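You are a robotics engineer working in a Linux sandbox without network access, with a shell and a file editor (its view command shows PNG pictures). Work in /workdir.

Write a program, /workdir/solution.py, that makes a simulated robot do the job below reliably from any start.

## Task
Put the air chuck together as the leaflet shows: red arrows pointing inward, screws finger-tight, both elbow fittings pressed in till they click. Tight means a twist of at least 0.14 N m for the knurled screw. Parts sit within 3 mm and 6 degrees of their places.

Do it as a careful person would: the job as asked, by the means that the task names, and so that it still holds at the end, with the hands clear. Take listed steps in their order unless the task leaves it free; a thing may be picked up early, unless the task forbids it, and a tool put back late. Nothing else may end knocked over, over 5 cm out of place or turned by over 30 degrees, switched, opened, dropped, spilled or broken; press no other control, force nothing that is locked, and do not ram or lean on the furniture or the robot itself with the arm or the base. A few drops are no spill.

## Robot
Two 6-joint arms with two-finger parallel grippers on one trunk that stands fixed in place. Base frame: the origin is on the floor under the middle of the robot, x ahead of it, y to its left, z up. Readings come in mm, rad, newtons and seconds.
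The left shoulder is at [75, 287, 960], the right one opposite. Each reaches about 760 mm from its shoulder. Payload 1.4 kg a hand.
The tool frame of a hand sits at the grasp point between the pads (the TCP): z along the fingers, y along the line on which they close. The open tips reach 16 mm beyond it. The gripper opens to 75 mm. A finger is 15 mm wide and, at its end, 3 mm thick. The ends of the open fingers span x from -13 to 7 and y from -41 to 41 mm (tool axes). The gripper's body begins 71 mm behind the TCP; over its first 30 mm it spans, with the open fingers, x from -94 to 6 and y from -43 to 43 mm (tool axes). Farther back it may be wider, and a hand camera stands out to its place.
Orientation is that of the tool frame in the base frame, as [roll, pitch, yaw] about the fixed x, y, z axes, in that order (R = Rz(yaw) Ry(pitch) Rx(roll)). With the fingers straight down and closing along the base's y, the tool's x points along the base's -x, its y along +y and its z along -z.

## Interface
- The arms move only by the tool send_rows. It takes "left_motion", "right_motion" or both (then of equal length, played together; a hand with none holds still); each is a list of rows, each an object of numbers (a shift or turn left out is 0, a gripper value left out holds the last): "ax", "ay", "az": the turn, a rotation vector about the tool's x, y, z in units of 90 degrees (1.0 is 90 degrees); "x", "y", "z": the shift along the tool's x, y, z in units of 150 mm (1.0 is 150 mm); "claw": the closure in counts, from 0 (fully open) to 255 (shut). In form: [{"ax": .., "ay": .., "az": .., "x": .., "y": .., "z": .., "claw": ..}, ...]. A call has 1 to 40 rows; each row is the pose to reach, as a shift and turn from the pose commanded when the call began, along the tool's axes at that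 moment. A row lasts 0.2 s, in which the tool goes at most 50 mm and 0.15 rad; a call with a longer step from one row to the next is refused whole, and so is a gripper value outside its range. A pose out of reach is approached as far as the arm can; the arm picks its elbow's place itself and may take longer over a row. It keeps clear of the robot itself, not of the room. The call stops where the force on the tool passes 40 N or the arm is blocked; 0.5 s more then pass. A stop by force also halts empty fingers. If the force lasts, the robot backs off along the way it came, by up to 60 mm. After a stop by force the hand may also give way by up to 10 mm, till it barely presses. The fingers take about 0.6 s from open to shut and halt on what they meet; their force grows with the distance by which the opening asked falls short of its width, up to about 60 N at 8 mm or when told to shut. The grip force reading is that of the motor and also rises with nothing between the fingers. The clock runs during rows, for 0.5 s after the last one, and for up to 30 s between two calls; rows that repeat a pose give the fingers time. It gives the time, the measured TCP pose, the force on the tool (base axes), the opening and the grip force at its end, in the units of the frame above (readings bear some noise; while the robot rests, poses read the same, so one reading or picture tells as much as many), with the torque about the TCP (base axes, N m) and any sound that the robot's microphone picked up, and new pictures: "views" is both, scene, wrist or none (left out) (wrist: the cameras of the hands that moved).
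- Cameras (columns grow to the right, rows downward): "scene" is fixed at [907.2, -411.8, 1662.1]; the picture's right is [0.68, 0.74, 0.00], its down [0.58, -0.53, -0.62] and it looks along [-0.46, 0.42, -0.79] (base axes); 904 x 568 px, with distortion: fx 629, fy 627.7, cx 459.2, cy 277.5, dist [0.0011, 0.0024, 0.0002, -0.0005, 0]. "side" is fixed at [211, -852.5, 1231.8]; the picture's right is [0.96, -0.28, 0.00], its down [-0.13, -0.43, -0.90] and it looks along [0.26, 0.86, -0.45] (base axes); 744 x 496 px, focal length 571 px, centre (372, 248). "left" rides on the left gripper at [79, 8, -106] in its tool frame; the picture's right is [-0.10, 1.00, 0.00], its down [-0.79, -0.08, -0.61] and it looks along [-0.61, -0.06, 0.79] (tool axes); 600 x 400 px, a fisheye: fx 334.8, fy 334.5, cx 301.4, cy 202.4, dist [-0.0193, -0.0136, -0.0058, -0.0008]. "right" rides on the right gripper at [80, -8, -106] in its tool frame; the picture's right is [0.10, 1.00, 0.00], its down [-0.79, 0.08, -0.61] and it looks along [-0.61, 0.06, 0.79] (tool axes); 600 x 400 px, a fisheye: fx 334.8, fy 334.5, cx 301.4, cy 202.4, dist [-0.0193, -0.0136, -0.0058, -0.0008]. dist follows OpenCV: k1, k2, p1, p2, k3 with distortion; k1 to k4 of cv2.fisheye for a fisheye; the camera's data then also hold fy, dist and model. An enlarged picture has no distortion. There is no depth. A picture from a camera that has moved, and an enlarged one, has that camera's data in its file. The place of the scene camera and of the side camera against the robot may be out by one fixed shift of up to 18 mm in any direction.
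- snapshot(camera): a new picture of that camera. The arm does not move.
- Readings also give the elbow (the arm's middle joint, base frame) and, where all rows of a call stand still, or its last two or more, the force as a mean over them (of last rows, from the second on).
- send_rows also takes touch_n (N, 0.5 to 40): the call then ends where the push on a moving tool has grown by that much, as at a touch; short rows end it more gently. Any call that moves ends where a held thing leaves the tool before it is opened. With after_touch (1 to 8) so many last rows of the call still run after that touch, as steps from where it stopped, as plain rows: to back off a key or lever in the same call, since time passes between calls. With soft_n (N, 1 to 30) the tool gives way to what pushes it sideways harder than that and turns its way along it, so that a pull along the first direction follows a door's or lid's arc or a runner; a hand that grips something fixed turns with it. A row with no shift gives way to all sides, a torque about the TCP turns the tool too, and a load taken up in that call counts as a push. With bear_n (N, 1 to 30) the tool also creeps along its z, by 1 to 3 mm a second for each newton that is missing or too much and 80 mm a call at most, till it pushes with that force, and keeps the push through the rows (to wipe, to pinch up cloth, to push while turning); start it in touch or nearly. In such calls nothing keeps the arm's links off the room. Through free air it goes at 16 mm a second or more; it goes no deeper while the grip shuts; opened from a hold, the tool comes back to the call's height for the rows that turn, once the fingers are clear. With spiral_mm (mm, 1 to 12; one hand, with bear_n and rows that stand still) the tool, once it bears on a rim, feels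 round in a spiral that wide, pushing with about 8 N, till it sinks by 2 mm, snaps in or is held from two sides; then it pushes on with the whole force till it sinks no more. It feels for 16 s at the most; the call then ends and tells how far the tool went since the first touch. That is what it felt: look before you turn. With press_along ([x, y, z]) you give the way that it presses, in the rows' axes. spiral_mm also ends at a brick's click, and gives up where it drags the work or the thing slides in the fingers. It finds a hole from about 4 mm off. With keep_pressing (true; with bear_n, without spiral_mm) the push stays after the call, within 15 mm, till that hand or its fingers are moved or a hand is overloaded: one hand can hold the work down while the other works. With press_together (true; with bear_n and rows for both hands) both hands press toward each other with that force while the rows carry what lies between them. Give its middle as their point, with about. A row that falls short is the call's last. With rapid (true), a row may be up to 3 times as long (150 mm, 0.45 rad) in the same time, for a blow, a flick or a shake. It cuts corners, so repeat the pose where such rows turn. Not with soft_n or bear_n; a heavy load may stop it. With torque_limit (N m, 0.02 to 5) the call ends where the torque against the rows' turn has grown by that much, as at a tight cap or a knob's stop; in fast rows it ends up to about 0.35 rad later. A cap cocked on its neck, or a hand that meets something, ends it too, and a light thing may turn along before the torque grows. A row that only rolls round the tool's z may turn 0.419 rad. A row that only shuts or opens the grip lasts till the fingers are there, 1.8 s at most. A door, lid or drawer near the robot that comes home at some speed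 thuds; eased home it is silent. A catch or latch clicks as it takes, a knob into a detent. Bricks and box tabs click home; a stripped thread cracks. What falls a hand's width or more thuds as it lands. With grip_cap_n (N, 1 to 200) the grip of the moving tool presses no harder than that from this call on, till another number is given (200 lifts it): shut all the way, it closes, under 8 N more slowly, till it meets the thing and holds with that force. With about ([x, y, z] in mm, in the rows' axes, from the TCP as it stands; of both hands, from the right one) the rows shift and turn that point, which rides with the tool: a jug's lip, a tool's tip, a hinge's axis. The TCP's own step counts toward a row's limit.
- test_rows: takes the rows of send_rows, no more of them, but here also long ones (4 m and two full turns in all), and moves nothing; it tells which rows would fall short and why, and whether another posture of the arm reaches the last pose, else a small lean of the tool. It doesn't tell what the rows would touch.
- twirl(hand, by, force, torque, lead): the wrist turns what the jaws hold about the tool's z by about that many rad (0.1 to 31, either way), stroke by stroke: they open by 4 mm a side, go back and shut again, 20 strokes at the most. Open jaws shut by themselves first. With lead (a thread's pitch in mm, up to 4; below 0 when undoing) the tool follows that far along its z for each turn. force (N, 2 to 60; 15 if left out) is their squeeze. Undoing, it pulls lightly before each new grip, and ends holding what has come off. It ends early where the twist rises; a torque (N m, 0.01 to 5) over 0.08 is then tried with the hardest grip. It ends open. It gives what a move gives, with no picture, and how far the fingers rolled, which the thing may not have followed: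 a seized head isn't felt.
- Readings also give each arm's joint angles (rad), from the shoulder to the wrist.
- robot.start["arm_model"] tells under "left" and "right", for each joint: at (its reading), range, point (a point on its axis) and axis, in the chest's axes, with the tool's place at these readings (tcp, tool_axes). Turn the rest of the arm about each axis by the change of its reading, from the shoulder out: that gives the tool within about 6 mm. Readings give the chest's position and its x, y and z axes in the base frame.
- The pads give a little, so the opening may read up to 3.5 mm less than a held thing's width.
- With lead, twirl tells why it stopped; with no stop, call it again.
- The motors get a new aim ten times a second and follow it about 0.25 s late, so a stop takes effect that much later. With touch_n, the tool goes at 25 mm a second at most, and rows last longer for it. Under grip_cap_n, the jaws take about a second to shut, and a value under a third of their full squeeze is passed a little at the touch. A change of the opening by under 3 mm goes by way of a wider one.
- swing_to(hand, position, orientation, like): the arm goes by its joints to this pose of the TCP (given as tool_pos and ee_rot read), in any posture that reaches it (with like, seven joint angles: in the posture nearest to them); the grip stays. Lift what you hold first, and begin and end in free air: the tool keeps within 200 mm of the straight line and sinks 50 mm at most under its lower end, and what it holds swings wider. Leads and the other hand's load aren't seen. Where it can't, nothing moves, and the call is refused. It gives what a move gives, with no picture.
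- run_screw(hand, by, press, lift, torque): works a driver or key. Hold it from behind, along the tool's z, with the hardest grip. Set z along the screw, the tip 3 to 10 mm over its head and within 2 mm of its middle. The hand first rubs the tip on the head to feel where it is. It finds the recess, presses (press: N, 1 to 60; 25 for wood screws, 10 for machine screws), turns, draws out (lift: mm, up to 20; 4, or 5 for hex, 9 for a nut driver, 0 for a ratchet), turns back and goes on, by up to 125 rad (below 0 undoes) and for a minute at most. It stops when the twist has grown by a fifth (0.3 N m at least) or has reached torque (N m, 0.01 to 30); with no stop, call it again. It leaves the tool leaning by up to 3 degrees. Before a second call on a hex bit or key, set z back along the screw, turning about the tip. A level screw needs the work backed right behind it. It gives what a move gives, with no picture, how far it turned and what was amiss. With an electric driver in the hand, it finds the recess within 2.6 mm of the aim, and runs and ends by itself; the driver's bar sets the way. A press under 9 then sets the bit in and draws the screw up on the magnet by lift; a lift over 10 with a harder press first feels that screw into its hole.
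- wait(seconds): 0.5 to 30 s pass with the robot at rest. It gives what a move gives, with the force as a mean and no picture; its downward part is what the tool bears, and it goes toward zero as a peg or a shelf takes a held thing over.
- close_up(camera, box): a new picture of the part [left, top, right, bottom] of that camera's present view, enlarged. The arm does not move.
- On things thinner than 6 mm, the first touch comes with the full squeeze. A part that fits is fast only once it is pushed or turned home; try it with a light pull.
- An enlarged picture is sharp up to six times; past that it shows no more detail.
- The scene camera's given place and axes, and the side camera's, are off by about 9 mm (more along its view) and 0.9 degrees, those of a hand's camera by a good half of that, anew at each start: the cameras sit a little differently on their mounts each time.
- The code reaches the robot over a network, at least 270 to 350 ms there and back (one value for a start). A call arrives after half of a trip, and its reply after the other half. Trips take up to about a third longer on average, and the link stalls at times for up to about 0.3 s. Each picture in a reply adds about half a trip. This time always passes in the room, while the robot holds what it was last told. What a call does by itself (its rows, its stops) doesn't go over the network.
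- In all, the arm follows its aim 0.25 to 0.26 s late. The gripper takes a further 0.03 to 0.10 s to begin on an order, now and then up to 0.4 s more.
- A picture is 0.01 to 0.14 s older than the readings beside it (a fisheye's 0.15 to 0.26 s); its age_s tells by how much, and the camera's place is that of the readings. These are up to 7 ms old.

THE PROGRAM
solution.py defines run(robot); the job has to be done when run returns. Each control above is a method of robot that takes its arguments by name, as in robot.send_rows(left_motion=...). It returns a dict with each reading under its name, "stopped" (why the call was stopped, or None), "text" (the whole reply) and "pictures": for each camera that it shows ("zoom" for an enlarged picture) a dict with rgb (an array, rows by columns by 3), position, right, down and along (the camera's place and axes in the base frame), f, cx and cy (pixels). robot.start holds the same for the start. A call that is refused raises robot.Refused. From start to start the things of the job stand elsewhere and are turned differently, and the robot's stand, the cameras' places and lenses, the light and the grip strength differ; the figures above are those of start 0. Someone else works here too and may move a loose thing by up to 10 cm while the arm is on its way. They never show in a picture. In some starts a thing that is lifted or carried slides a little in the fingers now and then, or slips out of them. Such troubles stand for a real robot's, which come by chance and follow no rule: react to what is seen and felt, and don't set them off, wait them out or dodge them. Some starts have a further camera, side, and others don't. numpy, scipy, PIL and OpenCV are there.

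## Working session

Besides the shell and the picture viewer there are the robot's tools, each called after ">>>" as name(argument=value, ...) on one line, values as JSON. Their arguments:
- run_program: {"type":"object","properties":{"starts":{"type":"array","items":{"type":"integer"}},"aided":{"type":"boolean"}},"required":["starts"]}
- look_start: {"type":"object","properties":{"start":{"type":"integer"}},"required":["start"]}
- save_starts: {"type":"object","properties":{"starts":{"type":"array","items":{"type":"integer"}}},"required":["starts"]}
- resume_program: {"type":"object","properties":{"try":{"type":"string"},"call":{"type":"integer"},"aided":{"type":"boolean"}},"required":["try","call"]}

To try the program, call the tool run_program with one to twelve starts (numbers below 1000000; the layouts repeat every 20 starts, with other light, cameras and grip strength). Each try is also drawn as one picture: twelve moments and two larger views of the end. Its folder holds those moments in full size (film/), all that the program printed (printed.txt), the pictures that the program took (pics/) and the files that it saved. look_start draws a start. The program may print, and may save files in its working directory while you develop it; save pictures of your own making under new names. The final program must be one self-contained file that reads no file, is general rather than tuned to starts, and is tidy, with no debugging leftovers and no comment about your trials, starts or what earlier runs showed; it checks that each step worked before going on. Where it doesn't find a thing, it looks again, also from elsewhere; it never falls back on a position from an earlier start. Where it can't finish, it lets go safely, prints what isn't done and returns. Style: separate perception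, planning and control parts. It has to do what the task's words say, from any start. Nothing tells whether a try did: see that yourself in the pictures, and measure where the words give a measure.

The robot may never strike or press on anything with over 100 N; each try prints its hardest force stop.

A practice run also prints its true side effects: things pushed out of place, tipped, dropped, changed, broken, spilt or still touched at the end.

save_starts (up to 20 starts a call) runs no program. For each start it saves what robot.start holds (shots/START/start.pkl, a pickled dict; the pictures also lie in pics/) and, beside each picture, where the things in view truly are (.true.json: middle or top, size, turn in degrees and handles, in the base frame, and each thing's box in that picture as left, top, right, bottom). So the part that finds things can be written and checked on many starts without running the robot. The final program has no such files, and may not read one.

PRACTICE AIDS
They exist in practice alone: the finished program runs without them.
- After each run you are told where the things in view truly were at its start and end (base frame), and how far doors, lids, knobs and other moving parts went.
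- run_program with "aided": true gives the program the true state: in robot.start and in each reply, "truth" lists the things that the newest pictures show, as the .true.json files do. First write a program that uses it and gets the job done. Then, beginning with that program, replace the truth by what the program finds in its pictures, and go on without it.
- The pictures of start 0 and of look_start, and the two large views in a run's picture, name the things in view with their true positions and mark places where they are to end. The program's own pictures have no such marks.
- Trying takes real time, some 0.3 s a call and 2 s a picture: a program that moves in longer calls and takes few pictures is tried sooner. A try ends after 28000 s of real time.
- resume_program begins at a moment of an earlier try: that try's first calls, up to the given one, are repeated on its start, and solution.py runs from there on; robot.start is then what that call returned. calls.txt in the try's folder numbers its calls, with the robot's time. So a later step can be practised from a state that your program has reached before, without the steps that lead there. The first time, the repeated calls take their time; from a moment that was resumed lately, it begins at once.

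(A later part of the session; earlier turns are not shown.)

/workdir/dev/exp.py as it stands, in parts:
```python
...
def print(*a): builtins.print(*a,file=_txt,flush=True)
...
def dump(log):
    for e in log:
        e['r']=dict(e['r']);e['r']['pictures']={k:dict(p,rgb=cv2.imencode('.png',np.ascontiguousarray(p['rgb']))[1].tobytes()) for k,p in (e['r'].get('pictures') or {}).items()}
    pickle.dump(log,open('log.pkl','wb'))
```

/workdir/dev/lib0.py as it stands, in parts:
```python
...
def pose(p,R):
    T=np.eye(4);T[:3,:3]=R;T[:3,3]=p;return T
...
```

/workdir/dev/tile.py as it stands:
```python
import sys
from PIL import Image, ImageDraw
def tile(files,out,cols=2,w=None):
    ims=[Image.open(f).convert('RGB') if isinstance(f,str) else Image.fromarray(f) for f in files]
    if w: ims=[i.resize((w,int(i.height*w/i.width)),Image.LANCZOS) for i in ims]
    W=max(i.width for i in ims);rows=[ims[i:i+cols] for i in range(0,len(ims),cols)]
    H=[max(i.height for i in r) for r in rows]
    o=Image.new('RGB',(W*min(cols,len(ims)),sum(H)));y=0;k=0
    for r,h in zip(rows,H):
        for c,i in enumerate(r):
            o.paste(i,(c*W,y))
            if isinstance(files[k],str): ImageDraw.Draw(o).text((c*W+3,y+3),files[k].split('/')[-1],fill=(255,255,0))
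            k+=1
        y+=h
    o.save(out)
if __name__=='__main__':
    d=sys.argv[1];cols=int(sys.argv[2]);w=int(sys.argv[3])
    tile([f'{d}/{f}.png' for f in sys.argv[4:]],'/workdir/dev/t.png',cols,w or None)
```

```bash
cd /workdir; ls -la runs/005*/log.pkl; d=$(ls -d runs/*start0 | tail -1); cut -c1-150 $d/log.txt | grep -v chuck; grep -c chuck $d/log.txt; grep -v None runs/005*/log.txt
```

```text
-rw-r--r-- 1 agent agent 21209447 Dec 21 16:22 runs/005_start0/log.pkl
-rw-r--r-- 1 agent agent 21734542 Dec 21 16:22 runs/005_start20/log.pkl
-rw-r--r-- 1 agent agent 21603054 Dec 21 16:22 runs/005_start40/log.pkl
 right t 2.4 cmd [ 300. -350. 1000.] err [-1.5  0.4  4.1] [-0.49  0.   -0.02] F [0.6, 1.4, 1.1] w 75.0 None
 left t 5.2 cmd [ 300.  350. 1000.] err [-5.5 -0.3  0.8] [0.26 0.8  0.09] F [-3.6, -1.1, -2.5] w 75.0 None
tray left t 7.7 cmd [440. 300. 900.] err [-5.2  3.2  3.3] [ 0.09  0.53 -0.31] F [-3.6, 0.7, -0.2] w 75.0 None
spring left t 10.3 cmd [430. 326. 810.] err [-1.  -0.2 -2.8] [0.59 1.19 0.24] F [3.9, -0.7, -0.7] w 75.0 None
slide left t 13.0 cmd [460. 186. 810.] err [0.1 0.  3.2] [-0.56 -0.87 -0.36] F [-4.2, 1.2, 0.6] w 75.0 None
slide left t 16.1 cmd [450. 186. 800.] err [-2.5  1.7 -5.1] [0.72 1.18 0.31] F [4.2, -0.2, -2.0] w 75.0 None
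piston left t 20.0 cmd [630. 408. 820.] err [ 0.8 -2.3  5.7] [-0.02 -1.1  -0.68] F [-6.3, -1.6, -0.1] w 75.0 None
ring left t 23.1 cmd [620. 214. 840.] err [3.9 0.2 3.7] [-0.42 -0.63  0.18] F [-4.5, 1.8, 0.2] w 75.0 None
ring left t 25.8 cmd [500. 214. 920.] err [ 6.4  0.  -5.3] [-0.06 -0.2  -0.41] F [4.5, 0.2, 0.2] w 75.0 None
 left t 70.9 cmd [450. 200. 950.] err [ 5.6 -0.7 -3. ] [ 0.46 -0.51 -0.32] F [6.2, -1.9, 1.1] w 74.9 None
 left t 73.5 cmd [ 300.  350. 1000.] err [ 4.6  0.6 -0.1] [ 0.49 -0.29 -0.09] F [1.0, -0.2, 0.7] w 74.9 None
tray right t 75.9 cmd [ 440. -300.  900.] err [-4.2 -1.6  2.4] [-0.09  0.59  0.08] F [-4.9, 0.2, -1.6] w 75.0 None
block right t 78.5 cmd [ 410. -247.  820.] err [-1.6  0.7 -3.2] [0.48 0.79 0.16] F [3.4, -1.2, -0.2] w 75.0 None
block right t 82.0 cmd [ 400. -247.  810.] err [ 2.6  0.8 -1.6] [-0.36 -0.01 -0.52] F [1.4, 0.2, -0.8] w 75.0 None
screw right t 85.5 cmd [ 465. -288.  815.] err [1.3 3.8 2.6] [ 0.37 -0.93  0.71] F [-3.5, -0.1, 0.6] w 75.0 None
elbow right t 88.2 cmd [ 410. -400.  830.] err [ 0.4  0.  -2. ] [-0.31  0.39 -0.29] F [2.4, -0.5, -1.6] w 75.0 None
elbow right t 92.1 cmd [ 400. -400.  820.] err [ 3.3 -0.7 -1.5] [ 0.33 -0.35  0.1 ] F [1.1, -0.4, -0.1] w 75.0 None
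cover right t 95.9 cmd [ 600. -257.  840.] err [ 1.3 -2.6  4.4] [-0.08 -0.92 -0.95] F [-5.3, -1.5, 0.8] w 75.0 None
cover right t 98.4 cmd [ 520. -257.  900.] err [ 1.5 -3.5 -8.8] [-0.56  0.4  -0.02] F [0.0, 0.4, -1.1] w 75.0 None
 right t 143.9 cmd [ 450. -200.  950.] err [ 3.7  4.9 -3.8] [ 0.62 -0.22  0.84] F [6.3, 2.5, 2.0] w 74.5 None
 right t 146.5 cmd [ 300. -350. 1000.] err [ 5.4 -2.5 -1.6] [-0.26 -0.23 -0.09] F [3.1, 0.3, 0.7] w 74.5 None
30
```

```bash
cd /workdir; cat > dev/ld.py <<'EOF'
import sys; sys.path.insert(0,'/workdir/dev')
exec(open('/workdir/dev/lib0.py').read());exec(open('/workdir/dev/kin.py').read())
import cv2
from tile import tile
def load(run):
    log=pickle.load(open(f'/workdir/runs/{run}/log.pkl','rb'));V=[];last=None
    for e in log:
        for k,p in e['r']['pictures'].items(): p['rgb']=cv2.imdecode(np.frombuffer(p['rgb'],np.uint8),-1)
        if 'cmd' in e: last=e
        if 'zoom' in e:
            s=e['side'];r=last['r'];T=pose(r[s+'_tool_pos'],Rot.from_euler('xyz',r[s+'_ee_rot']).as_matrix())
            V.append(dict(tag=e['tag'],side=s,pic=e['r']['pictures']['zoom'],T=T,cmd=last['cmd'],r=r,w=r[s+'_grip_width']))
    return log,V
EOF
cat > dev/t3.py <<'EOF'
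from ld import *
log,V=load('005_start0')
print([(i,v['tag']) for i,v in enumerate(V)])
tile([V[i]['pic']['rgb'] for i in (1,2,3,4,5,23,24,25,26,27,28,29)],'dev/t.png',4,500)
EOF
python3 dev/t3.py
```

```text
[(0, 'tray'), (1, 'spring'), (2, 'slide'), (3, 'slide'), (4, 'piston'), (5, 'ring'), (6, 'ring'), (7, 'chuck'), (8, 'chuck'), (9, 'chuck'), (10, 'chuck'), (11, 'chuck'), (12, 'chuck'), (13, 'chuck'), (14, 'chuck'), (15, 'chuck'), (16, 'chuck'), (17, 'chuck'), (18, 'chuck'), (19, 'chuck'), (20, 'chuck'), (21, 'chuck'), (22, 'tray'), (23, 'block'), (24, 'block'), (25, 'screw'), (26, 'elbow'), (27, 'elbow'), (28, 'cover'), (29, 'cover'), (30, 'chuck'), (31, 'chuck'), (32, 'chuck'), (33, 'chuck'), (34, 'chuck'), (35, 'chuck'), (36, 'chuck'), (37, 'chuck'), (38, 'chuck'), (39, 'chuck'), (40, 'chuck'), (41, 'chuck'), (42, 'chuck'), (43, 'chuck'), (44, 'chuck')]
```

View /workdir/dev/t.png

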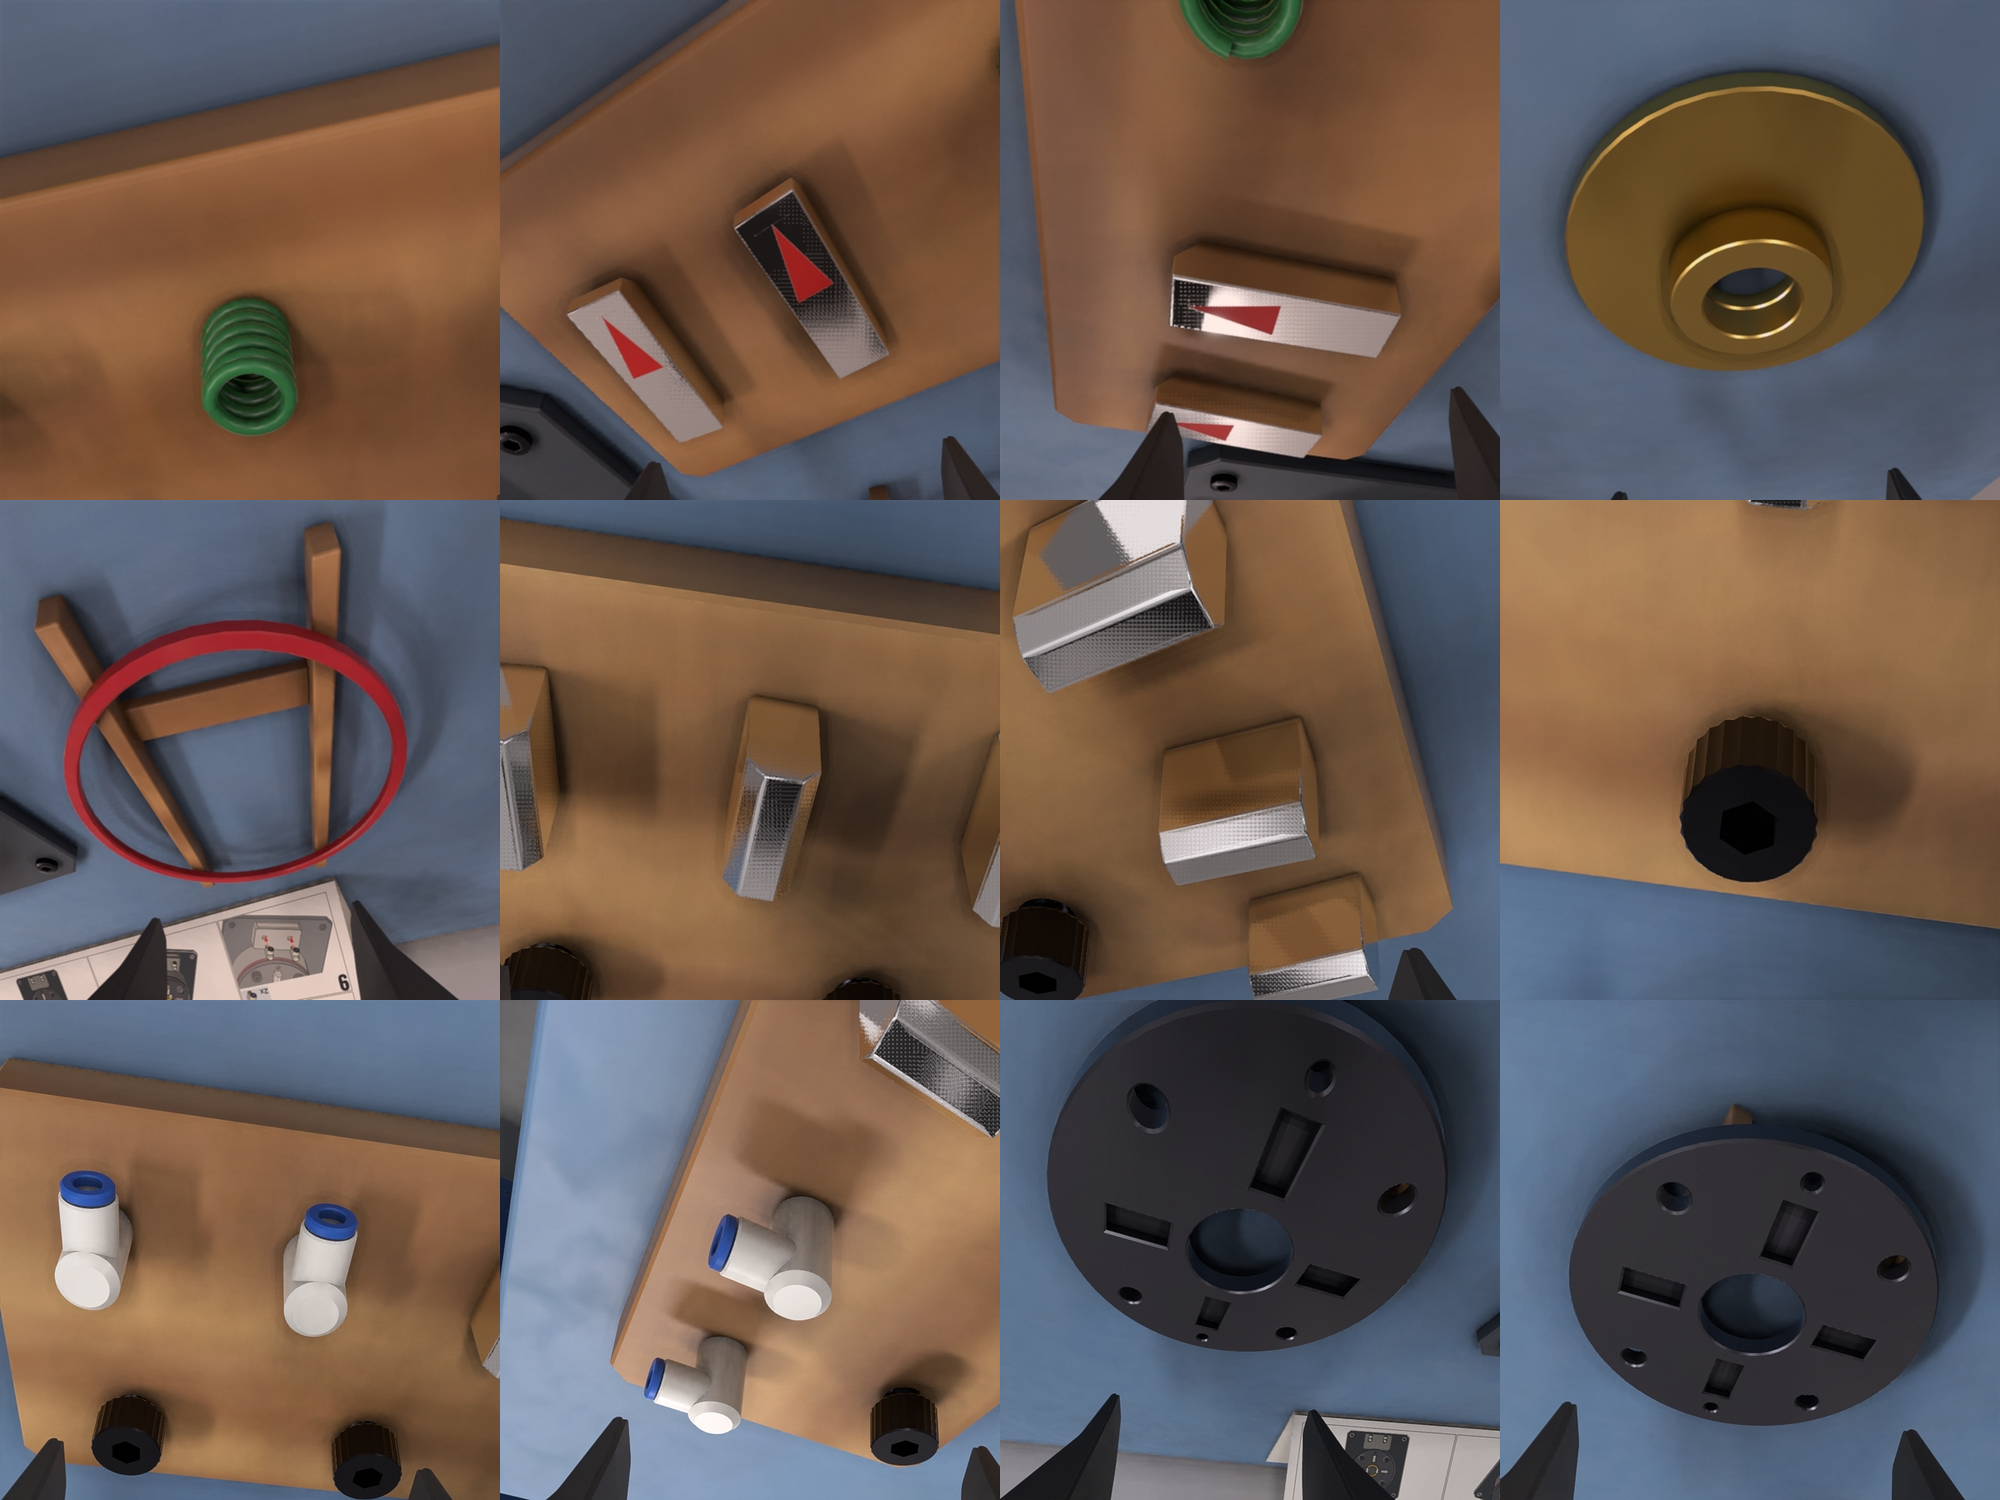

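```bash
cd /workdir; cat > dev/rect.py <<'EOF'
from ld import *
import json
def proj(j,P):
    C=np.array([j['right'],j['down'],j['along']]);X=(P-np.array(j['position']))@C.T
    return X[...,:2]/X[...,2:]*j['f']+[j['cx'],j['cy']]
def rect(j,im,c,half,s,yaw=0,gain=1):
    g=(np.arange(int(2*half*s))+.5)/s-half;X,Y=np.meshgrid(g,-g)
    cs,sn=np.cos(np.radians(yaw)),np.sin(np.radians(yaw))
    uv=proj(j,np.dstack([c[0]+X*cs-Y*sn,c[1]+X*sn+Y*cs,X*0+c[2]])).astype('f4')
    o=cv2.remap(im,uv[...,0],uv[...,1],cv2.INTER_CUBIC);o=np.clip((o/255.)**0.6*255*gain,0,255).astype('u1')
    for k in range(-int(half//10)*10,int(half)+1,10):
        p=int((k+half)*s)
        for q in range(-int(half//10)*10,int(half)+1,10): cv2.drawMarker(o,(p,int((half-q)*s)),(0,255,0) if k*q else (255,0,0),cv2.MARKER_CROSS,5)
    return o
def ld(n):
    return json.load(open(f'runs/002_start0/pics/{n}_zoom.json')),cv2.imread(f'runs/002_start0/pics/{n}_zoom.png')[...,::-1].copy()
if __name__=='__main__':
    a=rect(*ld('008'),(559.6,18.9,803.3),80,5)
    j,im=ld('011')
    d=np.array(j['along'])+np.array(j['right'])*(423-j['cx'])/j['f']+np.array(j['down'])*(275-j['cy'])/j['f'];c=j['position']+d*(767-j['position'][2])/d[2];print(c)
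    b=rect(j,im,c,80,5,-11,1.3)
    tile([a,b],'dev/t.png')
EOF
python3 dev/rect.py
```

```text
[ 583.79 -235.8   767.  ]
```

View /workdir/dev/t.png

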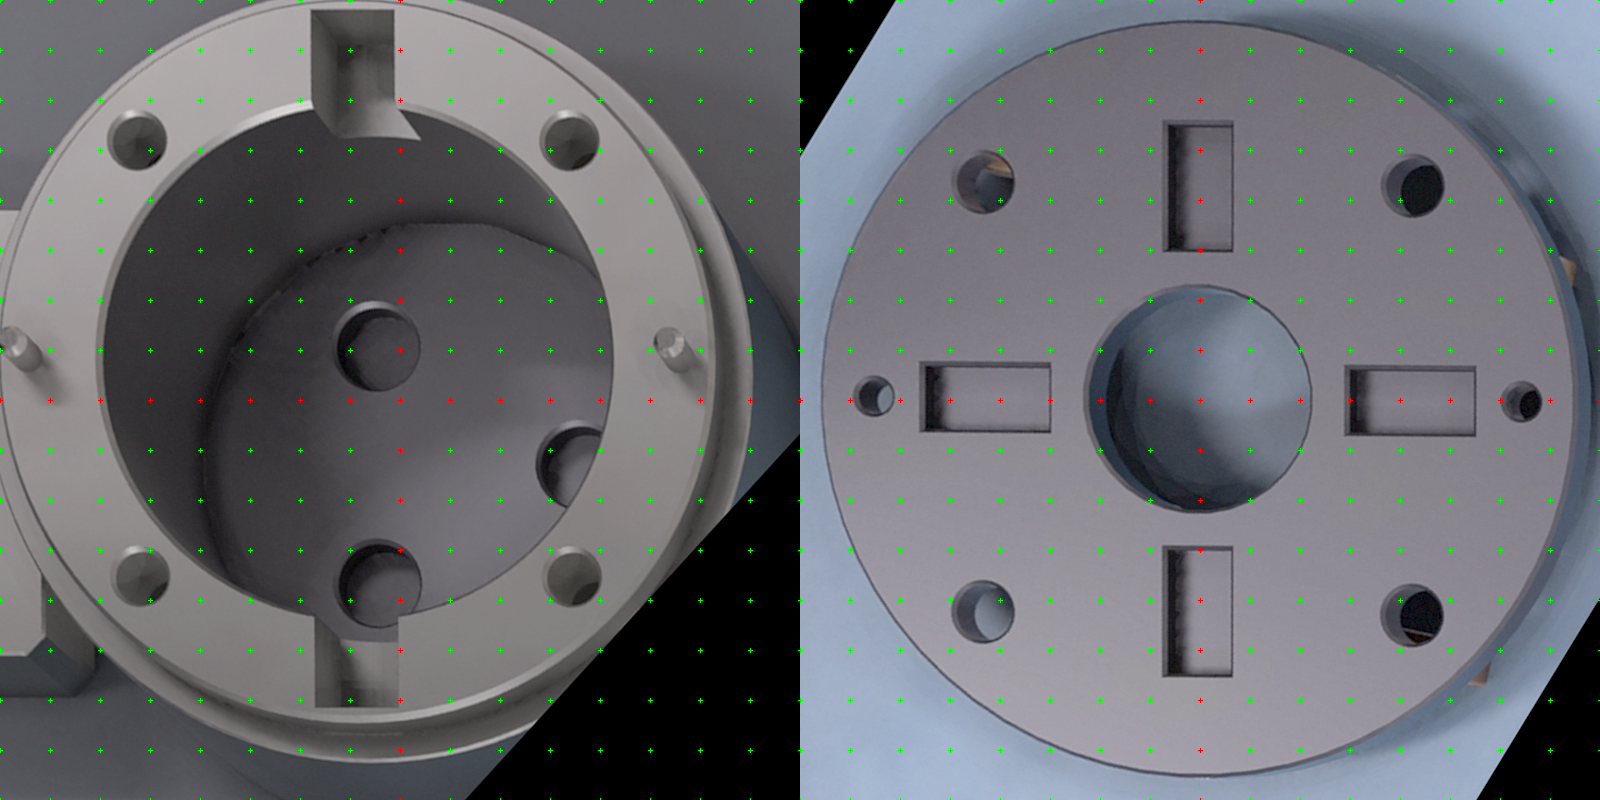

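```bash
cd /workdir; mkdir -p src; cat > src/a_base.py <<'EOF'
import cv2
import numpy as np
from scipy.spatial.transform import Rotation

# ======================================================================================
# Geometry helpers. Lengths are in mm; a pose is a 4 x 4 matrix.
# ======================================================================================

UP = np.array([0.0, 0.0, 1.0])
DEG = np.pi / 180


def pose(p=(0, 0, 0), R=None):
    T = np.eye(4)
    T[:3, 3] = p
    if R is not None:
        T[:3, :3] = R
    return T


def rot(v):
    return cv2.Rodrigues(np.asarray(v, float))[0]


def rotvec(R):
    return Rotation.from_matrix(R[:3, :3]).as_rotvec()


def yawed(degrees):
    return rot(UP * degrees * DEG)


def flat(x, y, z, yaw=0.0):
    return pose((x, y, z), yawed(yaw))


def yaw_of(T):
    return np.arctan2(T[1, 0] - T[0, 1], T[0, 0] + T[1, 1]) / DEG


def tilt_of(T):
    return np.arccos(np.clip(T[2, 2], -1, 1)) / DEG


def wrap(degrees, period=360.0):
    return (degrees + period / 2) % period - period / 2


def inv(T):
    return pose(-T[:3, :3].T @ T[:3, 3], T[:3, :3].T)


def apply(T, P):
    return np.asarray(P, float) @ T[:3, :3].T + T[:3, 3]


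def twist(d):
    """The pose of a shift d[:3] and a turn d[3:]."""
    return pose(d[:3], rot(d[3:]))


def untwist(T):
    return np.r_[T[:3, 3], rotvec(T)]


def shifted(T, d):
    return pose(T[:3, 3] + d, T[:3, :3])


def turned(T, v, about):
    """T turned by the rotation vector v about a point, both in the base frame."""
    R = rot(v)
    return pose(about - R @ about, R) @ T


def norm(v):
    return float(np.linalg.norm(v))


def unit(v):
    return np.asarray(v, float) / max(norm(v), 1e-9)


def spread(shift, turn):
    """Information matrix of a pose with these standard deviations (mm, degrees)."""
    s = np.r_[np.broadcast_to(shift, 3), np.broadcast_to(turn, 3) * DEG]
    return np.diag(1 / s ** 2)

EOF
cat > src/c_track.py <<'EOF'

# ======================================================================================
# Perception: fitting a shape's edges to a picture
# ======================================================================================


class View:
    """A picture without distortion, the pose of its camera, and what may hide things in it."""

    def __init__(self, picture, camera, blockers=()):
        self.rgb = np.ascontiguousarray(picture['rgb'])
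        self.f = float(picture['f'])
        self.centre = np.array([picture['cx'], picture['cy']], float) - 0.5
        self.size = np.array(self.rgb.shape[1::-1])
        self.camera = camera
        self.blockers = list(blockers)
        self.tone = np.sqrt(self.rgb.astype(np.float32) + 4) * 16
        self._slopes = {}

    def project(self, P):
        X = apply(inv(self.camera), P)
        return X[..., :2] / np.maximum(X[..., 2:], 1.0) * self.f + self.centre

    def ray(self, uv):
        xy = (np.asarray(uv, float) - self.centre) / self.f
        return np.concatenate([xy, np.ones_like(xy[..., :1])], -1) @ self.camera[:3, :3].T

    def on_level(self, uv, z):
        d = self.ray(uv)
        return self.camera[:3, 3] + d * (z - self.camera[2, 3]) / d[..., 2:]

    def contains(self, uv, margin=3):
        return np.all((uv > margin) & (uv < self.size - 1 - margin), axis=-1)

    def slopes(self, blur):
        """Colour gradients along columns and rows, as one six-channel picture."""
        if blur not in self._slopes:
            soft = cv2.GaussianBlur(self.tone, (0, 0), blur)
            self._slopes[blur] = [cv2.Sobel(soft, cv2.CV_32F, *o, ksize=3) / 8 for o in ((1, 0), (0, 1))]
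        return self._slopes[blur]


def sample(image, uv):
    uv = np.asarray(uv, np.float32)
    return cv2.remap(image, uv[..., 0], uv[..., 1], cv2.INTER_LINEAR, borderMode=cv2.BORDER_REPLICATE)


RAY_STEPS = np.r_[0.6, 1.0, 1.5, 2.2, np.arange(3, 30, 1.3), np.arange(30, 150, 2.5)]


def in_sight(view, P, solids):
    """Which points the camera sees; solids are (shape, pose) pairs."""
    eye = view.camera[:3, 3]
    seen = view.contains(view.project(P))
    for shape, T in solids:
        index = np.flatnonzero(seen)
        start = apply(inv(T), P[index])
        way = apply(inv(T), eye) - start
        way /= np.linalg.norm(way, axis=1, keepdims=True)
        along = -np.einsum('ij,ij->i', start - shape.middle, way)
        closest = start - shape.middle + way * np.maximum(along, 0)[:, None]
        near = np.linalg.norm(closest, axis=1) < shape.radius
        if near.any():
            Q = start[near, None] + way[near, None] * RAY_STEPS[:, None]
            seen[index[near][shape.inside(Q[..., 0], Q[..., 1], Q[..., 2]).any(1)]] = False
    return seen


def visible_edges(view, shape, T, others=()):
    P, D, W = shape.edges(apply(inv(T), view.camera[:3, 3]))
    seen = in_sight(view, apply(T, P), [(shape, T), *view.blockers, *others])
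    return P[seen], D[seen], W[seen]


def project_edges(view, T, P, D):
    """Pixels and picture normals of edge points, and how a twist of T moves them along those."""
    M = inv(view.camera) @ T
    X, tangent = apply(M, P), D @ M[:3, :3].T
    depth = np.maximum(X[:, 2:], 1.0)
    xy = X[:, :2] / depth
    t = tangent[:, :2] - xy * tangent[:, 2:]
    n = np.c_[-t[:, 1], t[:, 0]] / np.maximum(np.linalg.norm(t, axis=1, keepdims=True), 1e-6)
    g = (np.c_[n, -np.sum(n * xy, 1)] * view.f / depth) @ M[:3, :3]
    return xy * view.f + view.centre, n, np.c_[g, np.cross(P, g)]


def edge_peaks(view, uv, n, reach, blur):
    """Along each normal: the offsets of gradient peaks and their weights, from 0 to 1."""
    offsets = np.arange(-reach - 1, reach + 1.01, 0.5)
    t = np.c_[-n[:, 1], n[:, 0]]
    gx, gy = view.slopes(blur)
    across = along = 0
    for side in (-1.5, 0, 1.5):
        at = (uv + t * side)[:, None] + n[:, None] * offsets[:, None]
        a, b = sample(gx, at), sample(gy, at)
        across = across + a * n[:, None, :1] + b * n[:, None, 1:]
        along = along + a * t[:, None, :1] + b * t[:, None, 1:]
    s, c = np.linalg.norm(across, axis=2) / 5.2, np.linalg.norm(along, axis=2) / 5.2
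    left, mid, right = s[:, :-2], s[:, 1:-1], s[:, 2:]
    peak = (mid > left) & (mid >= right)
    fine = 0.25 * (left - right) / np.minimum(left - 2 * mid + right, -1e-6)
    strength = mid ** 2 / (mid ** 2 + (1.6 / blur) ** 2)
    straight = np.exp(-(c[:, 1:-1] / (mid + 0.3)) ** 2 / 0.3)
    return offsets[1:-1] + np.where(peak, fine, 0), np.where(peak, strength * straight, 0)


def match(offsets, weights, moved, width):
    """Mean offset of the peaks near each edge point, and how sure that is."""
    d = offsets - moved[:, None]
    w = weights * np.exp(-0.5 * (d / width) ** 2)
    total = w.sum(1)
    return (w * d).sum(1) / np.maximum(total, 1e-9), total / (total + 0.25)


class Fit:
    """A fitted pose, its information matrix, and the share of the visible edges that were found."""

    def __init__(self, T, info, share, count):
        self.T, self.info, self.share, self.count = T, info, share, count


def fit_shape(views, shape, T0, prior, reach=2.5, others=(), start=None):
    """Refines the pose T0 (prior: its information matrix); edges may lie reach mm off."""
    views = views if isinstance(views, list) else [views]
    T = (T0 if start is None else start).copy()
    scales = [v.f / norm(v.camera[:3, 3] - apply(T, shape.middle)) for v in views]
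    info, share, count = np.zeros((6, 6)), 0.0, 0
    widths = np.geomspace(reach / 2, 0.12, int(np.ceil(np.log(reach / 0.24) / np.log(1.7))) + 1)
    for stage, width_mm in enumerate(widths):
        if stage in (0, 2):
            edges = [visible_edges(v, shape, T, others) for v in views]
        terms = []
        for view, scale, (P, D, W) in zip(views, scales, edges):
            if len(P) < 6:
                continue
            width = max(width_mm * scale, 0.7)
            uv, n, J = project_edges(view, T, P, D)
            blur = 0.7 if width < 3 else 1.4
            terms.append((J, W, width, *edge_peaks(view, uv, n, int(2.5 * width + 2), blur)))
        if not terms:
            break
        d, off = np.zeros(6), untwist(inv(T0) @ T)
        for _ in range(6):
            info, pull, found = np.zeros((6, 6)), np.zeros(6), []
            for J, W, width, offsets, weights in terms:
                error, sure = match(offsets, weights, J @ d, width)
                w = W * sure / (1.0 + 0.5 * width) ** 2
                info += J.T @ (J * w[:, None])
                pull += J.T @ (w * error)
                found.append(sure)
            d += np.linalg.solve(info + prior, pull - prior @ (off + d))
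        T = T @ twist(d)
        found = np.concatenate(found)
        share, count = float(found.mean() / 0.75), len(found)
    return Fit(T, info, share, count)


def search_shape(view, shape, T0, span, yaws=(0,), step=2.0, others=(), keep=3):
    """The best-matching poses among level shifts of T0 by up to span mm and turns by yaws."""
    scale = view.f / norm(view.camera[:3, 3] - apply(T0, shape.middle))
    gx, gy = view.slopes(1.4)
    maps = []
    for k in range(8):
        c, s = np.cos(k * np.pi / 8), np.sin(k * np.pi / 8)
        a, b = np.linalg.norm(gx * c + gy * s, axis=2), np.linalg.norm(gy * c - gx * s, axis=2)
        m = a ** 2 / (a ** 2 + 4.0) * np.exp(-(b / (a + 0.3)) ** 2 / 0.3)
        size = int(step * scale * 0.3) * 2 + 1
        m = cv2.GaussianBlur(cv2.dilate(m, np.ones((size, size))), (0, 0), max(step * scale * 0.25, 0.6))
        maps.append(np.pad((m - 0.7 * cv2.blur(m, (4 * size + 15,) * 2))[1:-1, 1:-1], 1))
    maps = np.array(maps)
    g = np.arange(-span, span + step / 2, step)
    shifts = np.stack([*np.meshgrid(g, g), np.zeros((len(g), len(g)))], -1).reshape(-1, 3)
    found = []
    for yaw in yaws:
        T = turned(T0, UP * yaw * DEG, T0[:3, 3])
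        P, D, _ = visible_edges(view, shape, T, others)
        if len(P) < 6:
            continue
        P, D = (a[np.linspace(0, len(a) - 1, min(len(a), 200)).astype(int)] for a in (P, D))
        n = project_edges(view, T, P, D)[1]
        bins = np.round(np.arctan2(n[:, 1], n[:, 0]) / np.pi * 8).astype(int) % 8
        uv = np.clip(np.round(view.project(apply(T, P) + shifts[:, None])), 0, view.size - 1).astype(int)
        score = maps[bins, uv[..., 1], uv[..., 0]].mean(1)
        found += [(score[i], shifted(T, shifts[i])) for i in np.argsort(-score)[:12]]
    best = []
    for _, T in sorted(found, key=lambda f: -f[0]):
        if all(norm(T[:3, 3] - B[:3, 3]) > 1.5 * step or abs(wrap(yaw_of(T) - yaw_of(B))) > 7 for B in best):
            best.append(T)
    return best[:keep]

EOF
cat > dev/chuck0.py <<'EOF'
from ld import *
exec(open('src/a_base.py').read());exec(open('src/c_track.py').read())
class Shape:
    def __init__(s,middle,radius):
        s.middle,s.radius=np.array(middle,float),radius;s.P,s.D,s.W,s.cols=[],[],[],[]
    def add(s,P,D,w): s.P.append(P);s.D.append(np.broadcast_to(D,P.shape));s.W.append(np.full(len(P),w))
    def circle(s,r,z,at=(0,0),n=16,keep=None,w=1.):
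        a=(np.arange(n)+.5)*2*np.pi/n;c,sn=np.cos(a),np.sin(a)
        if keep is not None: k=keep(c,sn);c,sn=c[k],sn[k]
        s.add(np.c_[at[0]+r*c,at[1]+r*sn,c*0+z],np.c_[-sn,c,c*0],w)
    def line(s,a,b,n=6,w=1.):
        a,b=np.array(a,float),np.array(b,float);s.add(a+(b-a)*((np.arange(n)+1)/(n+1))[:,None],unit(b-a),w)
    def column(s,r,z0,z1,at=(0,0),n=4): s.cols.append((r,z0,z1,np.array(at,float),n))
    def edges(s,eye):
        P,D,W=list(s.P),list(s.D),list(s.W)
        for r,z0,z1,at,n in s.cols:
            v=eye[:2]-at;a=np.arctan2(v[1],v[0]);b=np.arccos(min(r/max(norm(v),1e-6),1))
            for g in (a-b,a+b):
                P.append(np.c_[np.tile(at+r*np.array([np.cos(g),np.sin(g)]),(n,1)),np.linspace(z0,z1,n+2)[1:-1]]);D.append(np.tile(UP,(n,1)));W.append(np.ones(n))
        return np.vstack(P),np.vstack(D),np.concatenate(W)
class Finger(Shape):
    def __init__(s,w): Shape.__init__(s,(-30,0,-30),130);s.w=w
    def inside(s,x,y,z):
        u=np.abs(y)-s.w/2;b=20-z
        return (b>0)&(z>-110)&(x<10)&(x>-16-b*0.9)&(u>-4)&(u<7+b*.4)|((z<-66)&(z>-110)&(x<10)&(x>-94)&(np.abs(y)<60))
CH=dict(rb=51.,rbc=52.,cb=1.,rt=71.,rto=72.,ct=1.,zs=-7.,rs=77.,rso=78.,cs=1.,zf=-42.,h=43.13,rh=5.,rhc=6.,ch=1.,dx=64.5,dr=3.,dz=7.,dt=1.7,dc=1.3,nw=8.4,ne=69.5,nz=-12.,
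 pr=27.5,prr=8.3,prc=9.,pc=.7,px0=-140.,px1=95.,py=95.,pz=-48.,mx0=-132.,mx1=-80.,my=45.,mz=-30.,ox=-107.,oy=25.,orr=4.,orc=5.,bx0=-126.,bx1=81.,by=81.,bz=-44.,br=6.5)
class Chuck(Shape):
    def __init__(s,d):
        Shape.__init__(s,(-20,0,-25),165);s.d=d;globals().update({'_'+k:v for k,v in d.items()})
        k=lambda c,sn:np.abs(c)>0.2
        s.circle(_rb,-_cb,n=90,keep=k);s.circle(_rbc,0,n=90,keep=k);s.circle(_rt,0,n=110);s.circle(_rto,-_ct,n=110)
        s.circle(_rs,_zs,n=110);s.circle(_rso,_zs-_cs,n=110);s.column(_rso,_pz,_zs-_cs,n=10)
        for a in(1,-1):
            for b in(1,-1):
                s.circle(_rhc,0,(a*_h,b*_h));s.circle(_rh,-_ch,(a*_h,b*_h))
                s.line((a*_nw,b*52,0),(a*_nw,b*_ne,0));s.line((a*_nw,b*52,_nz),(a*_nw,b*_ne,_nz));s.line((a*_nw,b*_ne,0),(a*_nw,b*_ne,_nz),4)
                s.line((a*_nw,b*np.sqrt(_rb**2-_nw**2),-1),(a*_nw,b*np.sqrt(_rb**2-_nw**2),_nz),4)
                s.circle(_br,_bz,(_bx0 if a<0 else _bx1,b*_by),n=12)
            s.line((-_nw,a*_ne,0),(_nw,a*_ne,0));s.line((-_nw,a*_ne,_nz),(_nw,a*_ne,_nz))
            s.column(_dr,0,_dz-_dc,(a*_dx,0));s.circle(_dt,_dz,(a*_dx,0),n=8)
            s.circle(_orc,_mz,(_ox,a*_oy));s.circle(_orr,_mz-1,(_ox,a*_oy))
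            s.line((_px0+8,a*_py,_pz),(_px1-8,a*_py,_pz),30);s.line((_mx0+4,a*_my,_mz),(_mx1-4,a*_my,_mz),14)
        for x in(_px0,_px1): s.line((x,-_py+8,_pz),(x,_py-8,_pz),30)
        for x in(_mx0,_mx1): s.line((x,-_my+4,_mz),(x,_my-4,_mz),20)
        for a in(0,120,240):
            at=_pr*np.array([np.cos(a*DEG),np.sin(a*DEG)]);s.circle(_prc,_zf,at,20);s.circle(_prr,_zf-_pc,at,20)
    def inside(s,x,y,z):
        d=type('D',(),s.d);r=np.hypot(x,y);e=.25;ax,ay=np.abs(x),np.abs(y)
        body=(z<-e)&(r<np.where(z<d.zs-e,d.rso-e-np.maximum(z-d.zs+d.cs,0),d.rto-e-np.maximum(z+d.ct,0)))&((r>d.rb+e+np.maximum(z+d.cb,0))|(z<d.zf-1.2))
        body&=~((ax<d.nw+e)&(ay<d.ne+e)&(z>d.nz-e))&(np.hypot(ax-d.h,ay-d.h)>d.rh+e+np.maximum(z+d.ch,0))
        man=(x>d.mx0+1)&(x<d.mx1-1)&(ay<d.my-1)&(z<d.mz-e)&(np.hypot(x-d.ox,ay-d.oy)>d.orr+e+np.maximum(z-d.mz+1,0))
        return body|man|((np.hypot(ax-d.dx,y)<d.dr-e)&(z<d.dz-d.dc))
def campose(p): return pose(p['position'],Rotation.from_matrix(np.array([p['right'],p['down'],p['along']]).T).as_matrix())
def mkview(v): return View(v['pic'],campose(v['pic']),[(Finger(v['w']),v['T'])])
def draw(view,items,s=1):
    im=cv2.resize(np.clip((view.rgb/255.)**.7*255,0,255).astype('u1'),None,fx=s,fy=s,interpolation=cv2.INTER_CUBIC)
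    for (shape,T),col in zip(items,[(0,255,0),(255,0,255),(0,255,255),(255,255,0)]*5):
        P,D,W=visible_edges(view,shape,T,[i for i in items if i[0] is not shape])
        for u in view.project(apply(T,P)):
            u=(u+.5)*s-.5;cv2.circle(im,(int(u[0]*16),int(u[1]*16)),10,col,-1,cv2.LINE_AA,4)
    return im
if __name__=='__main__':
    log,V=load('005_start0');V=[v for v in V if v['tag']=='chuck'];ims=[]
    S=Chuck(CH)
    for v in V[:3]+V[15:18]:
        w=mkview(v);t=time.time();T0=flat(552,25,800)
        c=search_shape(w,S,T0,30,(-4,0,4),2.5);t1=time.time()
        fs=[fit_shape(w,S,T,spread(15,4),6) for T in c];f=max(fs,key=lambda f:f.share)
        print(t1-t,time.time()-t1,[round(f.share,2) for f in fs],f.T[:3,3],rotvec(f.T)/DEG);ims.append(draw(w,[(S,f.T)]))
    tile(ims,'dev/t.png',3)
EOF
python3 dev/chuck0.py
```

```text
0.7706625461578369 0.8068790435791016 [0.17, 0.24, 0.18] [571.59  -2.65 789.79] [-2.82  6.72  0.24]
0.7244818210601807 0.908576488494873 [0.15, 0.15, 0.15] [580.65  18.98 797.95] [ 2.92 -0.49  4.6 ]
0.7197654247283936 0.7692756652832031 [0.14, 0.12, 0.1] [547.17  42.76 798.42] [-0.31 -1.99  2.42]
0.7257816791534424 0.818396806716919 [0.68, 0.68, 0.68] [573.25   6.21 798.48] [ 0.79  0.3  -1.33]
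0.7192573547363281 0.8471274375915527 [0.66, 0.65, 0.65] [574.23   5.89 800.58] [ 1.86  0.1  -1.18]
0.7214274406433105 0.8405125141143799 [0.65, 0.65, 0.65] [569.86   5.69 800.1 ] [ 1.71  0.74 -0.95]
```

View /workdir/dev/t.png

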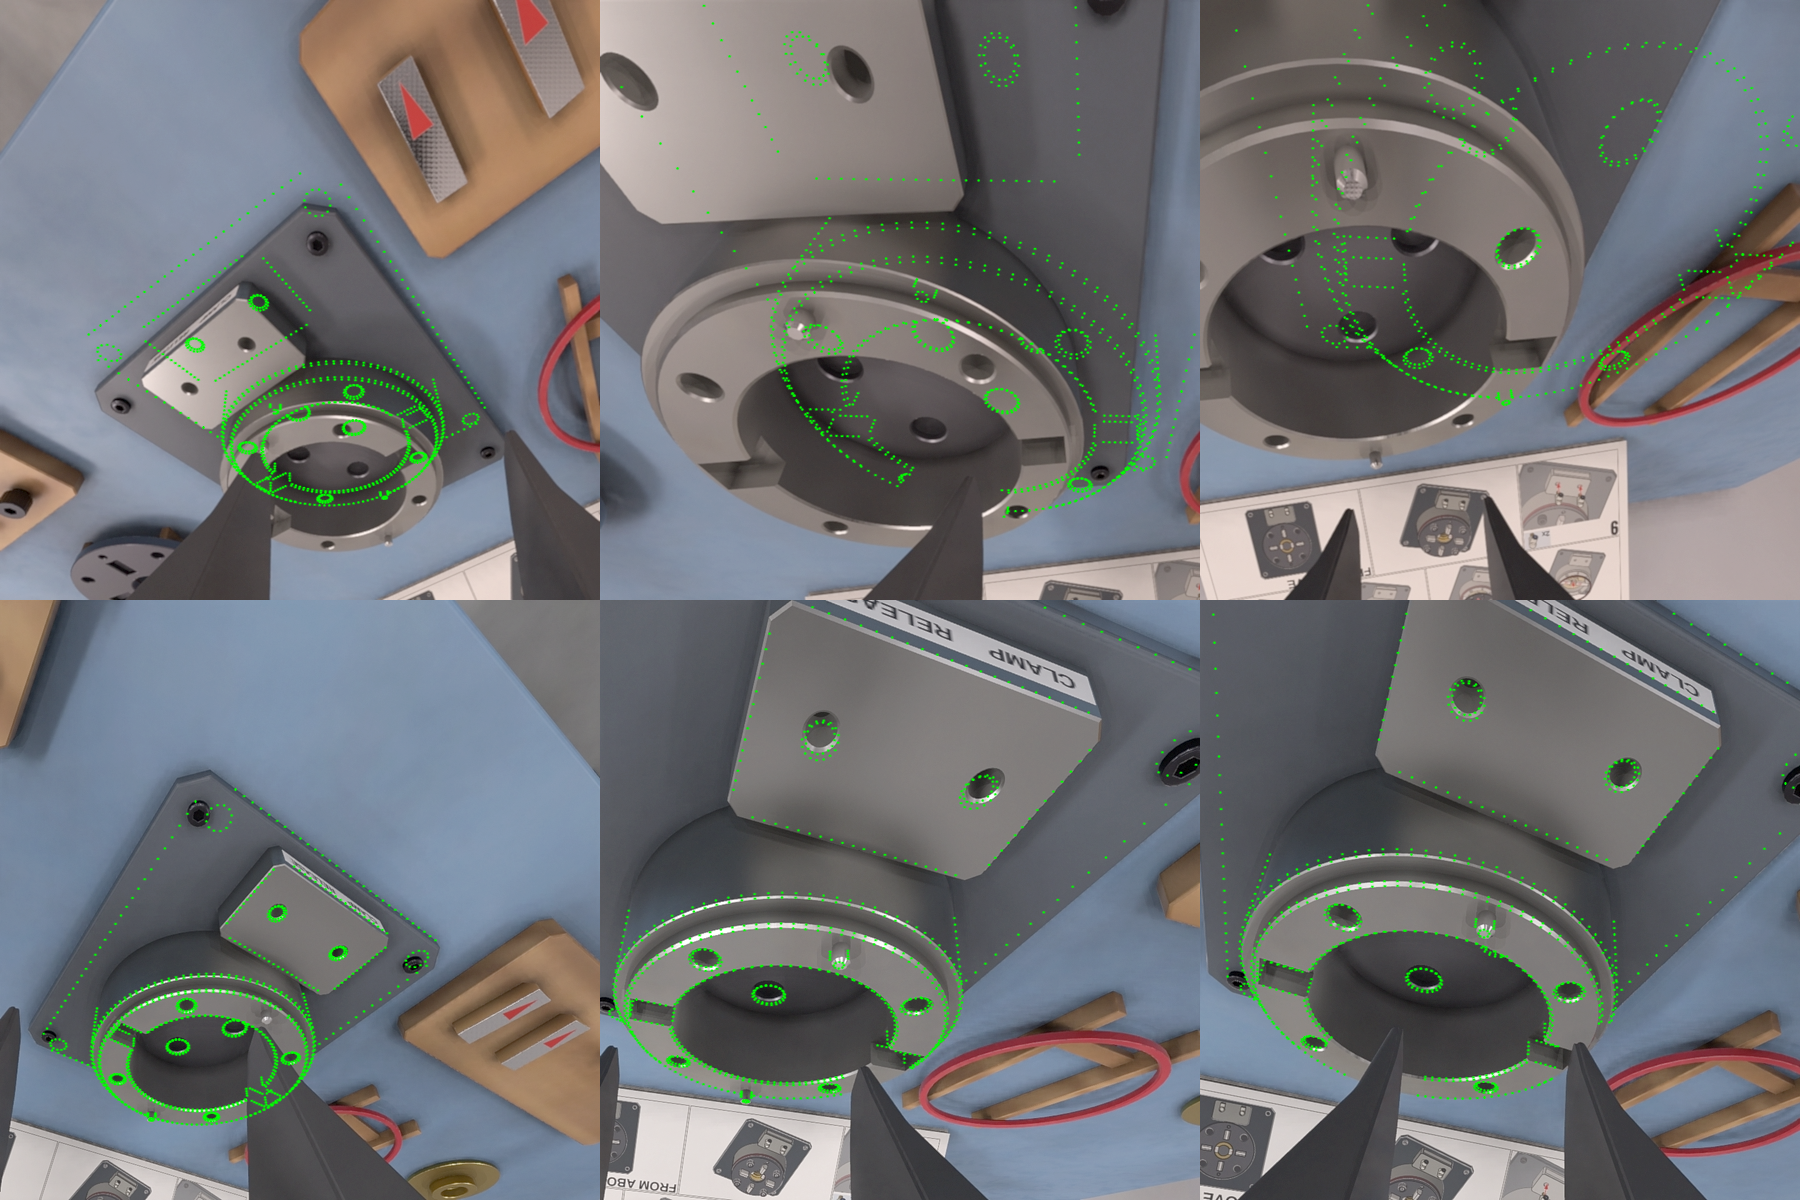

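```bash
cd /workdir; cat > dev/parfit.py <<'EOF'
from chuck0 import *
def parfit(Cls,d,free,views,Ts,widths,prior=None,others=None,sig=2.0):
    """joint fit of dimensions; poses are eliminated"""
    d=dict(d)
    for wmm in widths:
        S=Cls(d);H=np.eye(len(free))/sig**2;g=np.zeros(len(free));sh=[]
        Ss=[Cls({**d,k:d[k]+.01}) for k in free]
        for i,w in enumerate(views):
            o=others[i] if others else ()
            f=fit_shape(w,S,Ts[i],spread(5,2) if prior is None else prior,max(wmm*2,.5),o);Ts[i]=T=f.T;sh.append(f.share)
            eye=apply(inv(T),w.camera[:3,3]);P,D,W=S.edges(eye);k=in_sight(w,apply(T,P),[(S,T),*w.blockers,*o])
            uv,n,J=project_edges(w,T,P[k],D[k]);B=np.array([np.sum(J[:,:3]*(s.edges(eye)[0]-P)[k],1)/.01 for s in Ss]).T
            width=max(wmm*w.f/norm(eye-S.middle),.7)
            e,sure=match(*edge_peaks(w,uv,n,int(2.5*width+2),.7),np.zeros(len(uv)),width);wt=sure*W[k]
            A=np.c_[J,B];M=A.T@(A*wt[:,None]);b=A.T@(wt*e);Mi=np.linalg.inv(M[:6,:6]+(spread(5,2) if prior is None else prior))
            H+=M[6:,6:]-M[6:,:6]@Mi@M[:6,6:];g+=b[6:]-M[6:,:6]@Mi@b[:6]
        x=np.linalg.solve(H,g)*1.3
        for k,v in zip(free,x): d[k]=round(float(d[k]+v),3)
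        print(wmm,'share',np.mean(sh).round(3),'max step',np.abs(x).max().round(2),free[np.abs(x).argmax()],flush=True)
    return d
if __name__=='__main__':
    V=[];d=dict(CH,py=102.,by=90.,bx0=-128,bx1=84.,px1=96.,rso=77.5,rs=76.5,mx0=-133,my=46,ox=-108)
    S=Chuck(d);Ts=[];W=[]
    for run in('005_start0','005_start20','005_start40'):
        last={}
        for v in load(run)[1]:
            if v['tag']!='chuck':continue
            w=mkview(v);f=None
            if v['side'] in last:
                c=search_shape(w,S,last[v['side']],24,(0,),3,keep=2);f=max([fit_shape(w,S,T,spread(15,4),6) for T in c],key=lambda f:f.share)
            if f is None or f.share<.5:
                c=search_shape(w,S,flat(565,10,800),60,(-6,-2,2,6),4);f=max([fit_shape(w,S,T,spread(15,4),8) for T in c],key=lambda f:f.share)
            print(round(f.share,2),end=' ',flush=True)
            if f.share>.5: last[v['side']]=flat(*f.T[:3,3],yaw_of(f.T));v['run']=run;V.append(v);W.append(w);Ts.append(f.T)
            w._slopes={}
    pickle.dump((V,Ts),open('dev/chuckviews.pkl','wb'))
EOF
time python3 dev/parfit.py
cat > dev/t4.py <<'EOF'
from parfit import *
V,Ts=pickle.load(open('dev/chuckviews.pkl','rb'))
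d=dict(CH,py=102.,by=90.,bx0=-128,bx1=84.,px1=96.,rso=77.5,rs=76.5,mx0=-133,my=46,ox=-108)
V=V[::2];Ts=Ts[::2];W=[mkview(v) for v in V]
d=parfit(Chuck,d,[k for k in d if k!='h'],W,Ts,[1.5,1,.7,.5,.3,.3,.2,.2,.15,.15])
print(d);pickle.dump(d,open('dev/chuckd.pkl','wb'))
tile([draw(W[i],[(Chuck(d),Ts[i])],1.5) for i in (1,9)],'dev/t.png')
EOF
time python3 dev/t4.py
```

```text
0.66 0.66 0.71 0.66 0.64 0.68 0.64 0.71 0.7 0.69 0.67 0.65 0.6 0.68 0.68 0.71 0.72 0.73 0.73 0.72 0.72 0.7 0.73 0.73 0.72 0.71 0.69 0.73 0.69 0.71 0.67 0.7 0.73 0.7 0.67 0.7 0.67 0.75 0.75 0.73 0.7 0.69 0.64 0.71 0.72 0.72 0.72 0.74 0.73 0.73 0.72 0.71 0.72 0.72 0.73 0.72 0.7 0.74 0.7 0.72 0.63 0.69 0.71 0.7 0.65 0.69 0.65 0.71 0.71 0.69 0.66 0.69 0.61 0.69 0.68 0.69 0.69 0.7 0.7 0.7 0.69 0.7 0.69 0.69 0.7 0.69 0.67 0.73 0.61 0.62 1.5 share 0.687 max step 2.1 zf
1 share 0.708 max step 1.88 px1
0.7 share 0.769 max step 1.39 px1
0.5 share 0.84 max step 0.76 bx1
0.3 share 0.866 max step 0.31 bx1
0.3 share 0.87 max step 0.16 bx1
0.2 share 0.872 max step 0.15 nw
0.2 share 0.873 max step 0.15 nw
0.15 share 0.874 max step 0.13 nw
0.15 share 0.874 max step 0.08 mx0
{'rb': 50.727, 'rbc': 50.72, 'cb': 0.198, 'rt': 71.704, 'rto': 71.697, 'ct': 0.024, 'zs': -5.972, 'rs': 77.233, 'rso': 77.248, 'cs': -0.016, 'zf': -45.339, 'h': 43.13, 'rh': 5.088, 'rhc': 5.094, 'ch': -0.142, 'dx': 65.085, 'dr': 2.978, 'dz': 7.807, 'dt': 2.971, 'dc': 1.3, 'nw': 8.986, 'ne': 69.372, 'nz': -12.043, 'pr': 28.348, 'prr': 8.44, 'prc': 8.44, 'pc': -0.0, 'px0': -138.173, 'px1': 99.843, 'py': 105.259, 'pz': -51.631, 'mx0': -132.433, 'mx1': -77.485, 'my': 45.736, 'mz': -30.002, 'ox': -107.917, 'oy': 25.4, 'orr': 4.548, 'orc': 4.307, 'bx0': -126.245, 'bx1': 80.258, 'by': 89.844, 'bz': -44.194, 'br': 5.381}
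real	1m35.996s
user	1m33.003s
sys	0m2.942s

real	1m51.156s
user	2m34.711s
sys	0m1.529s
```

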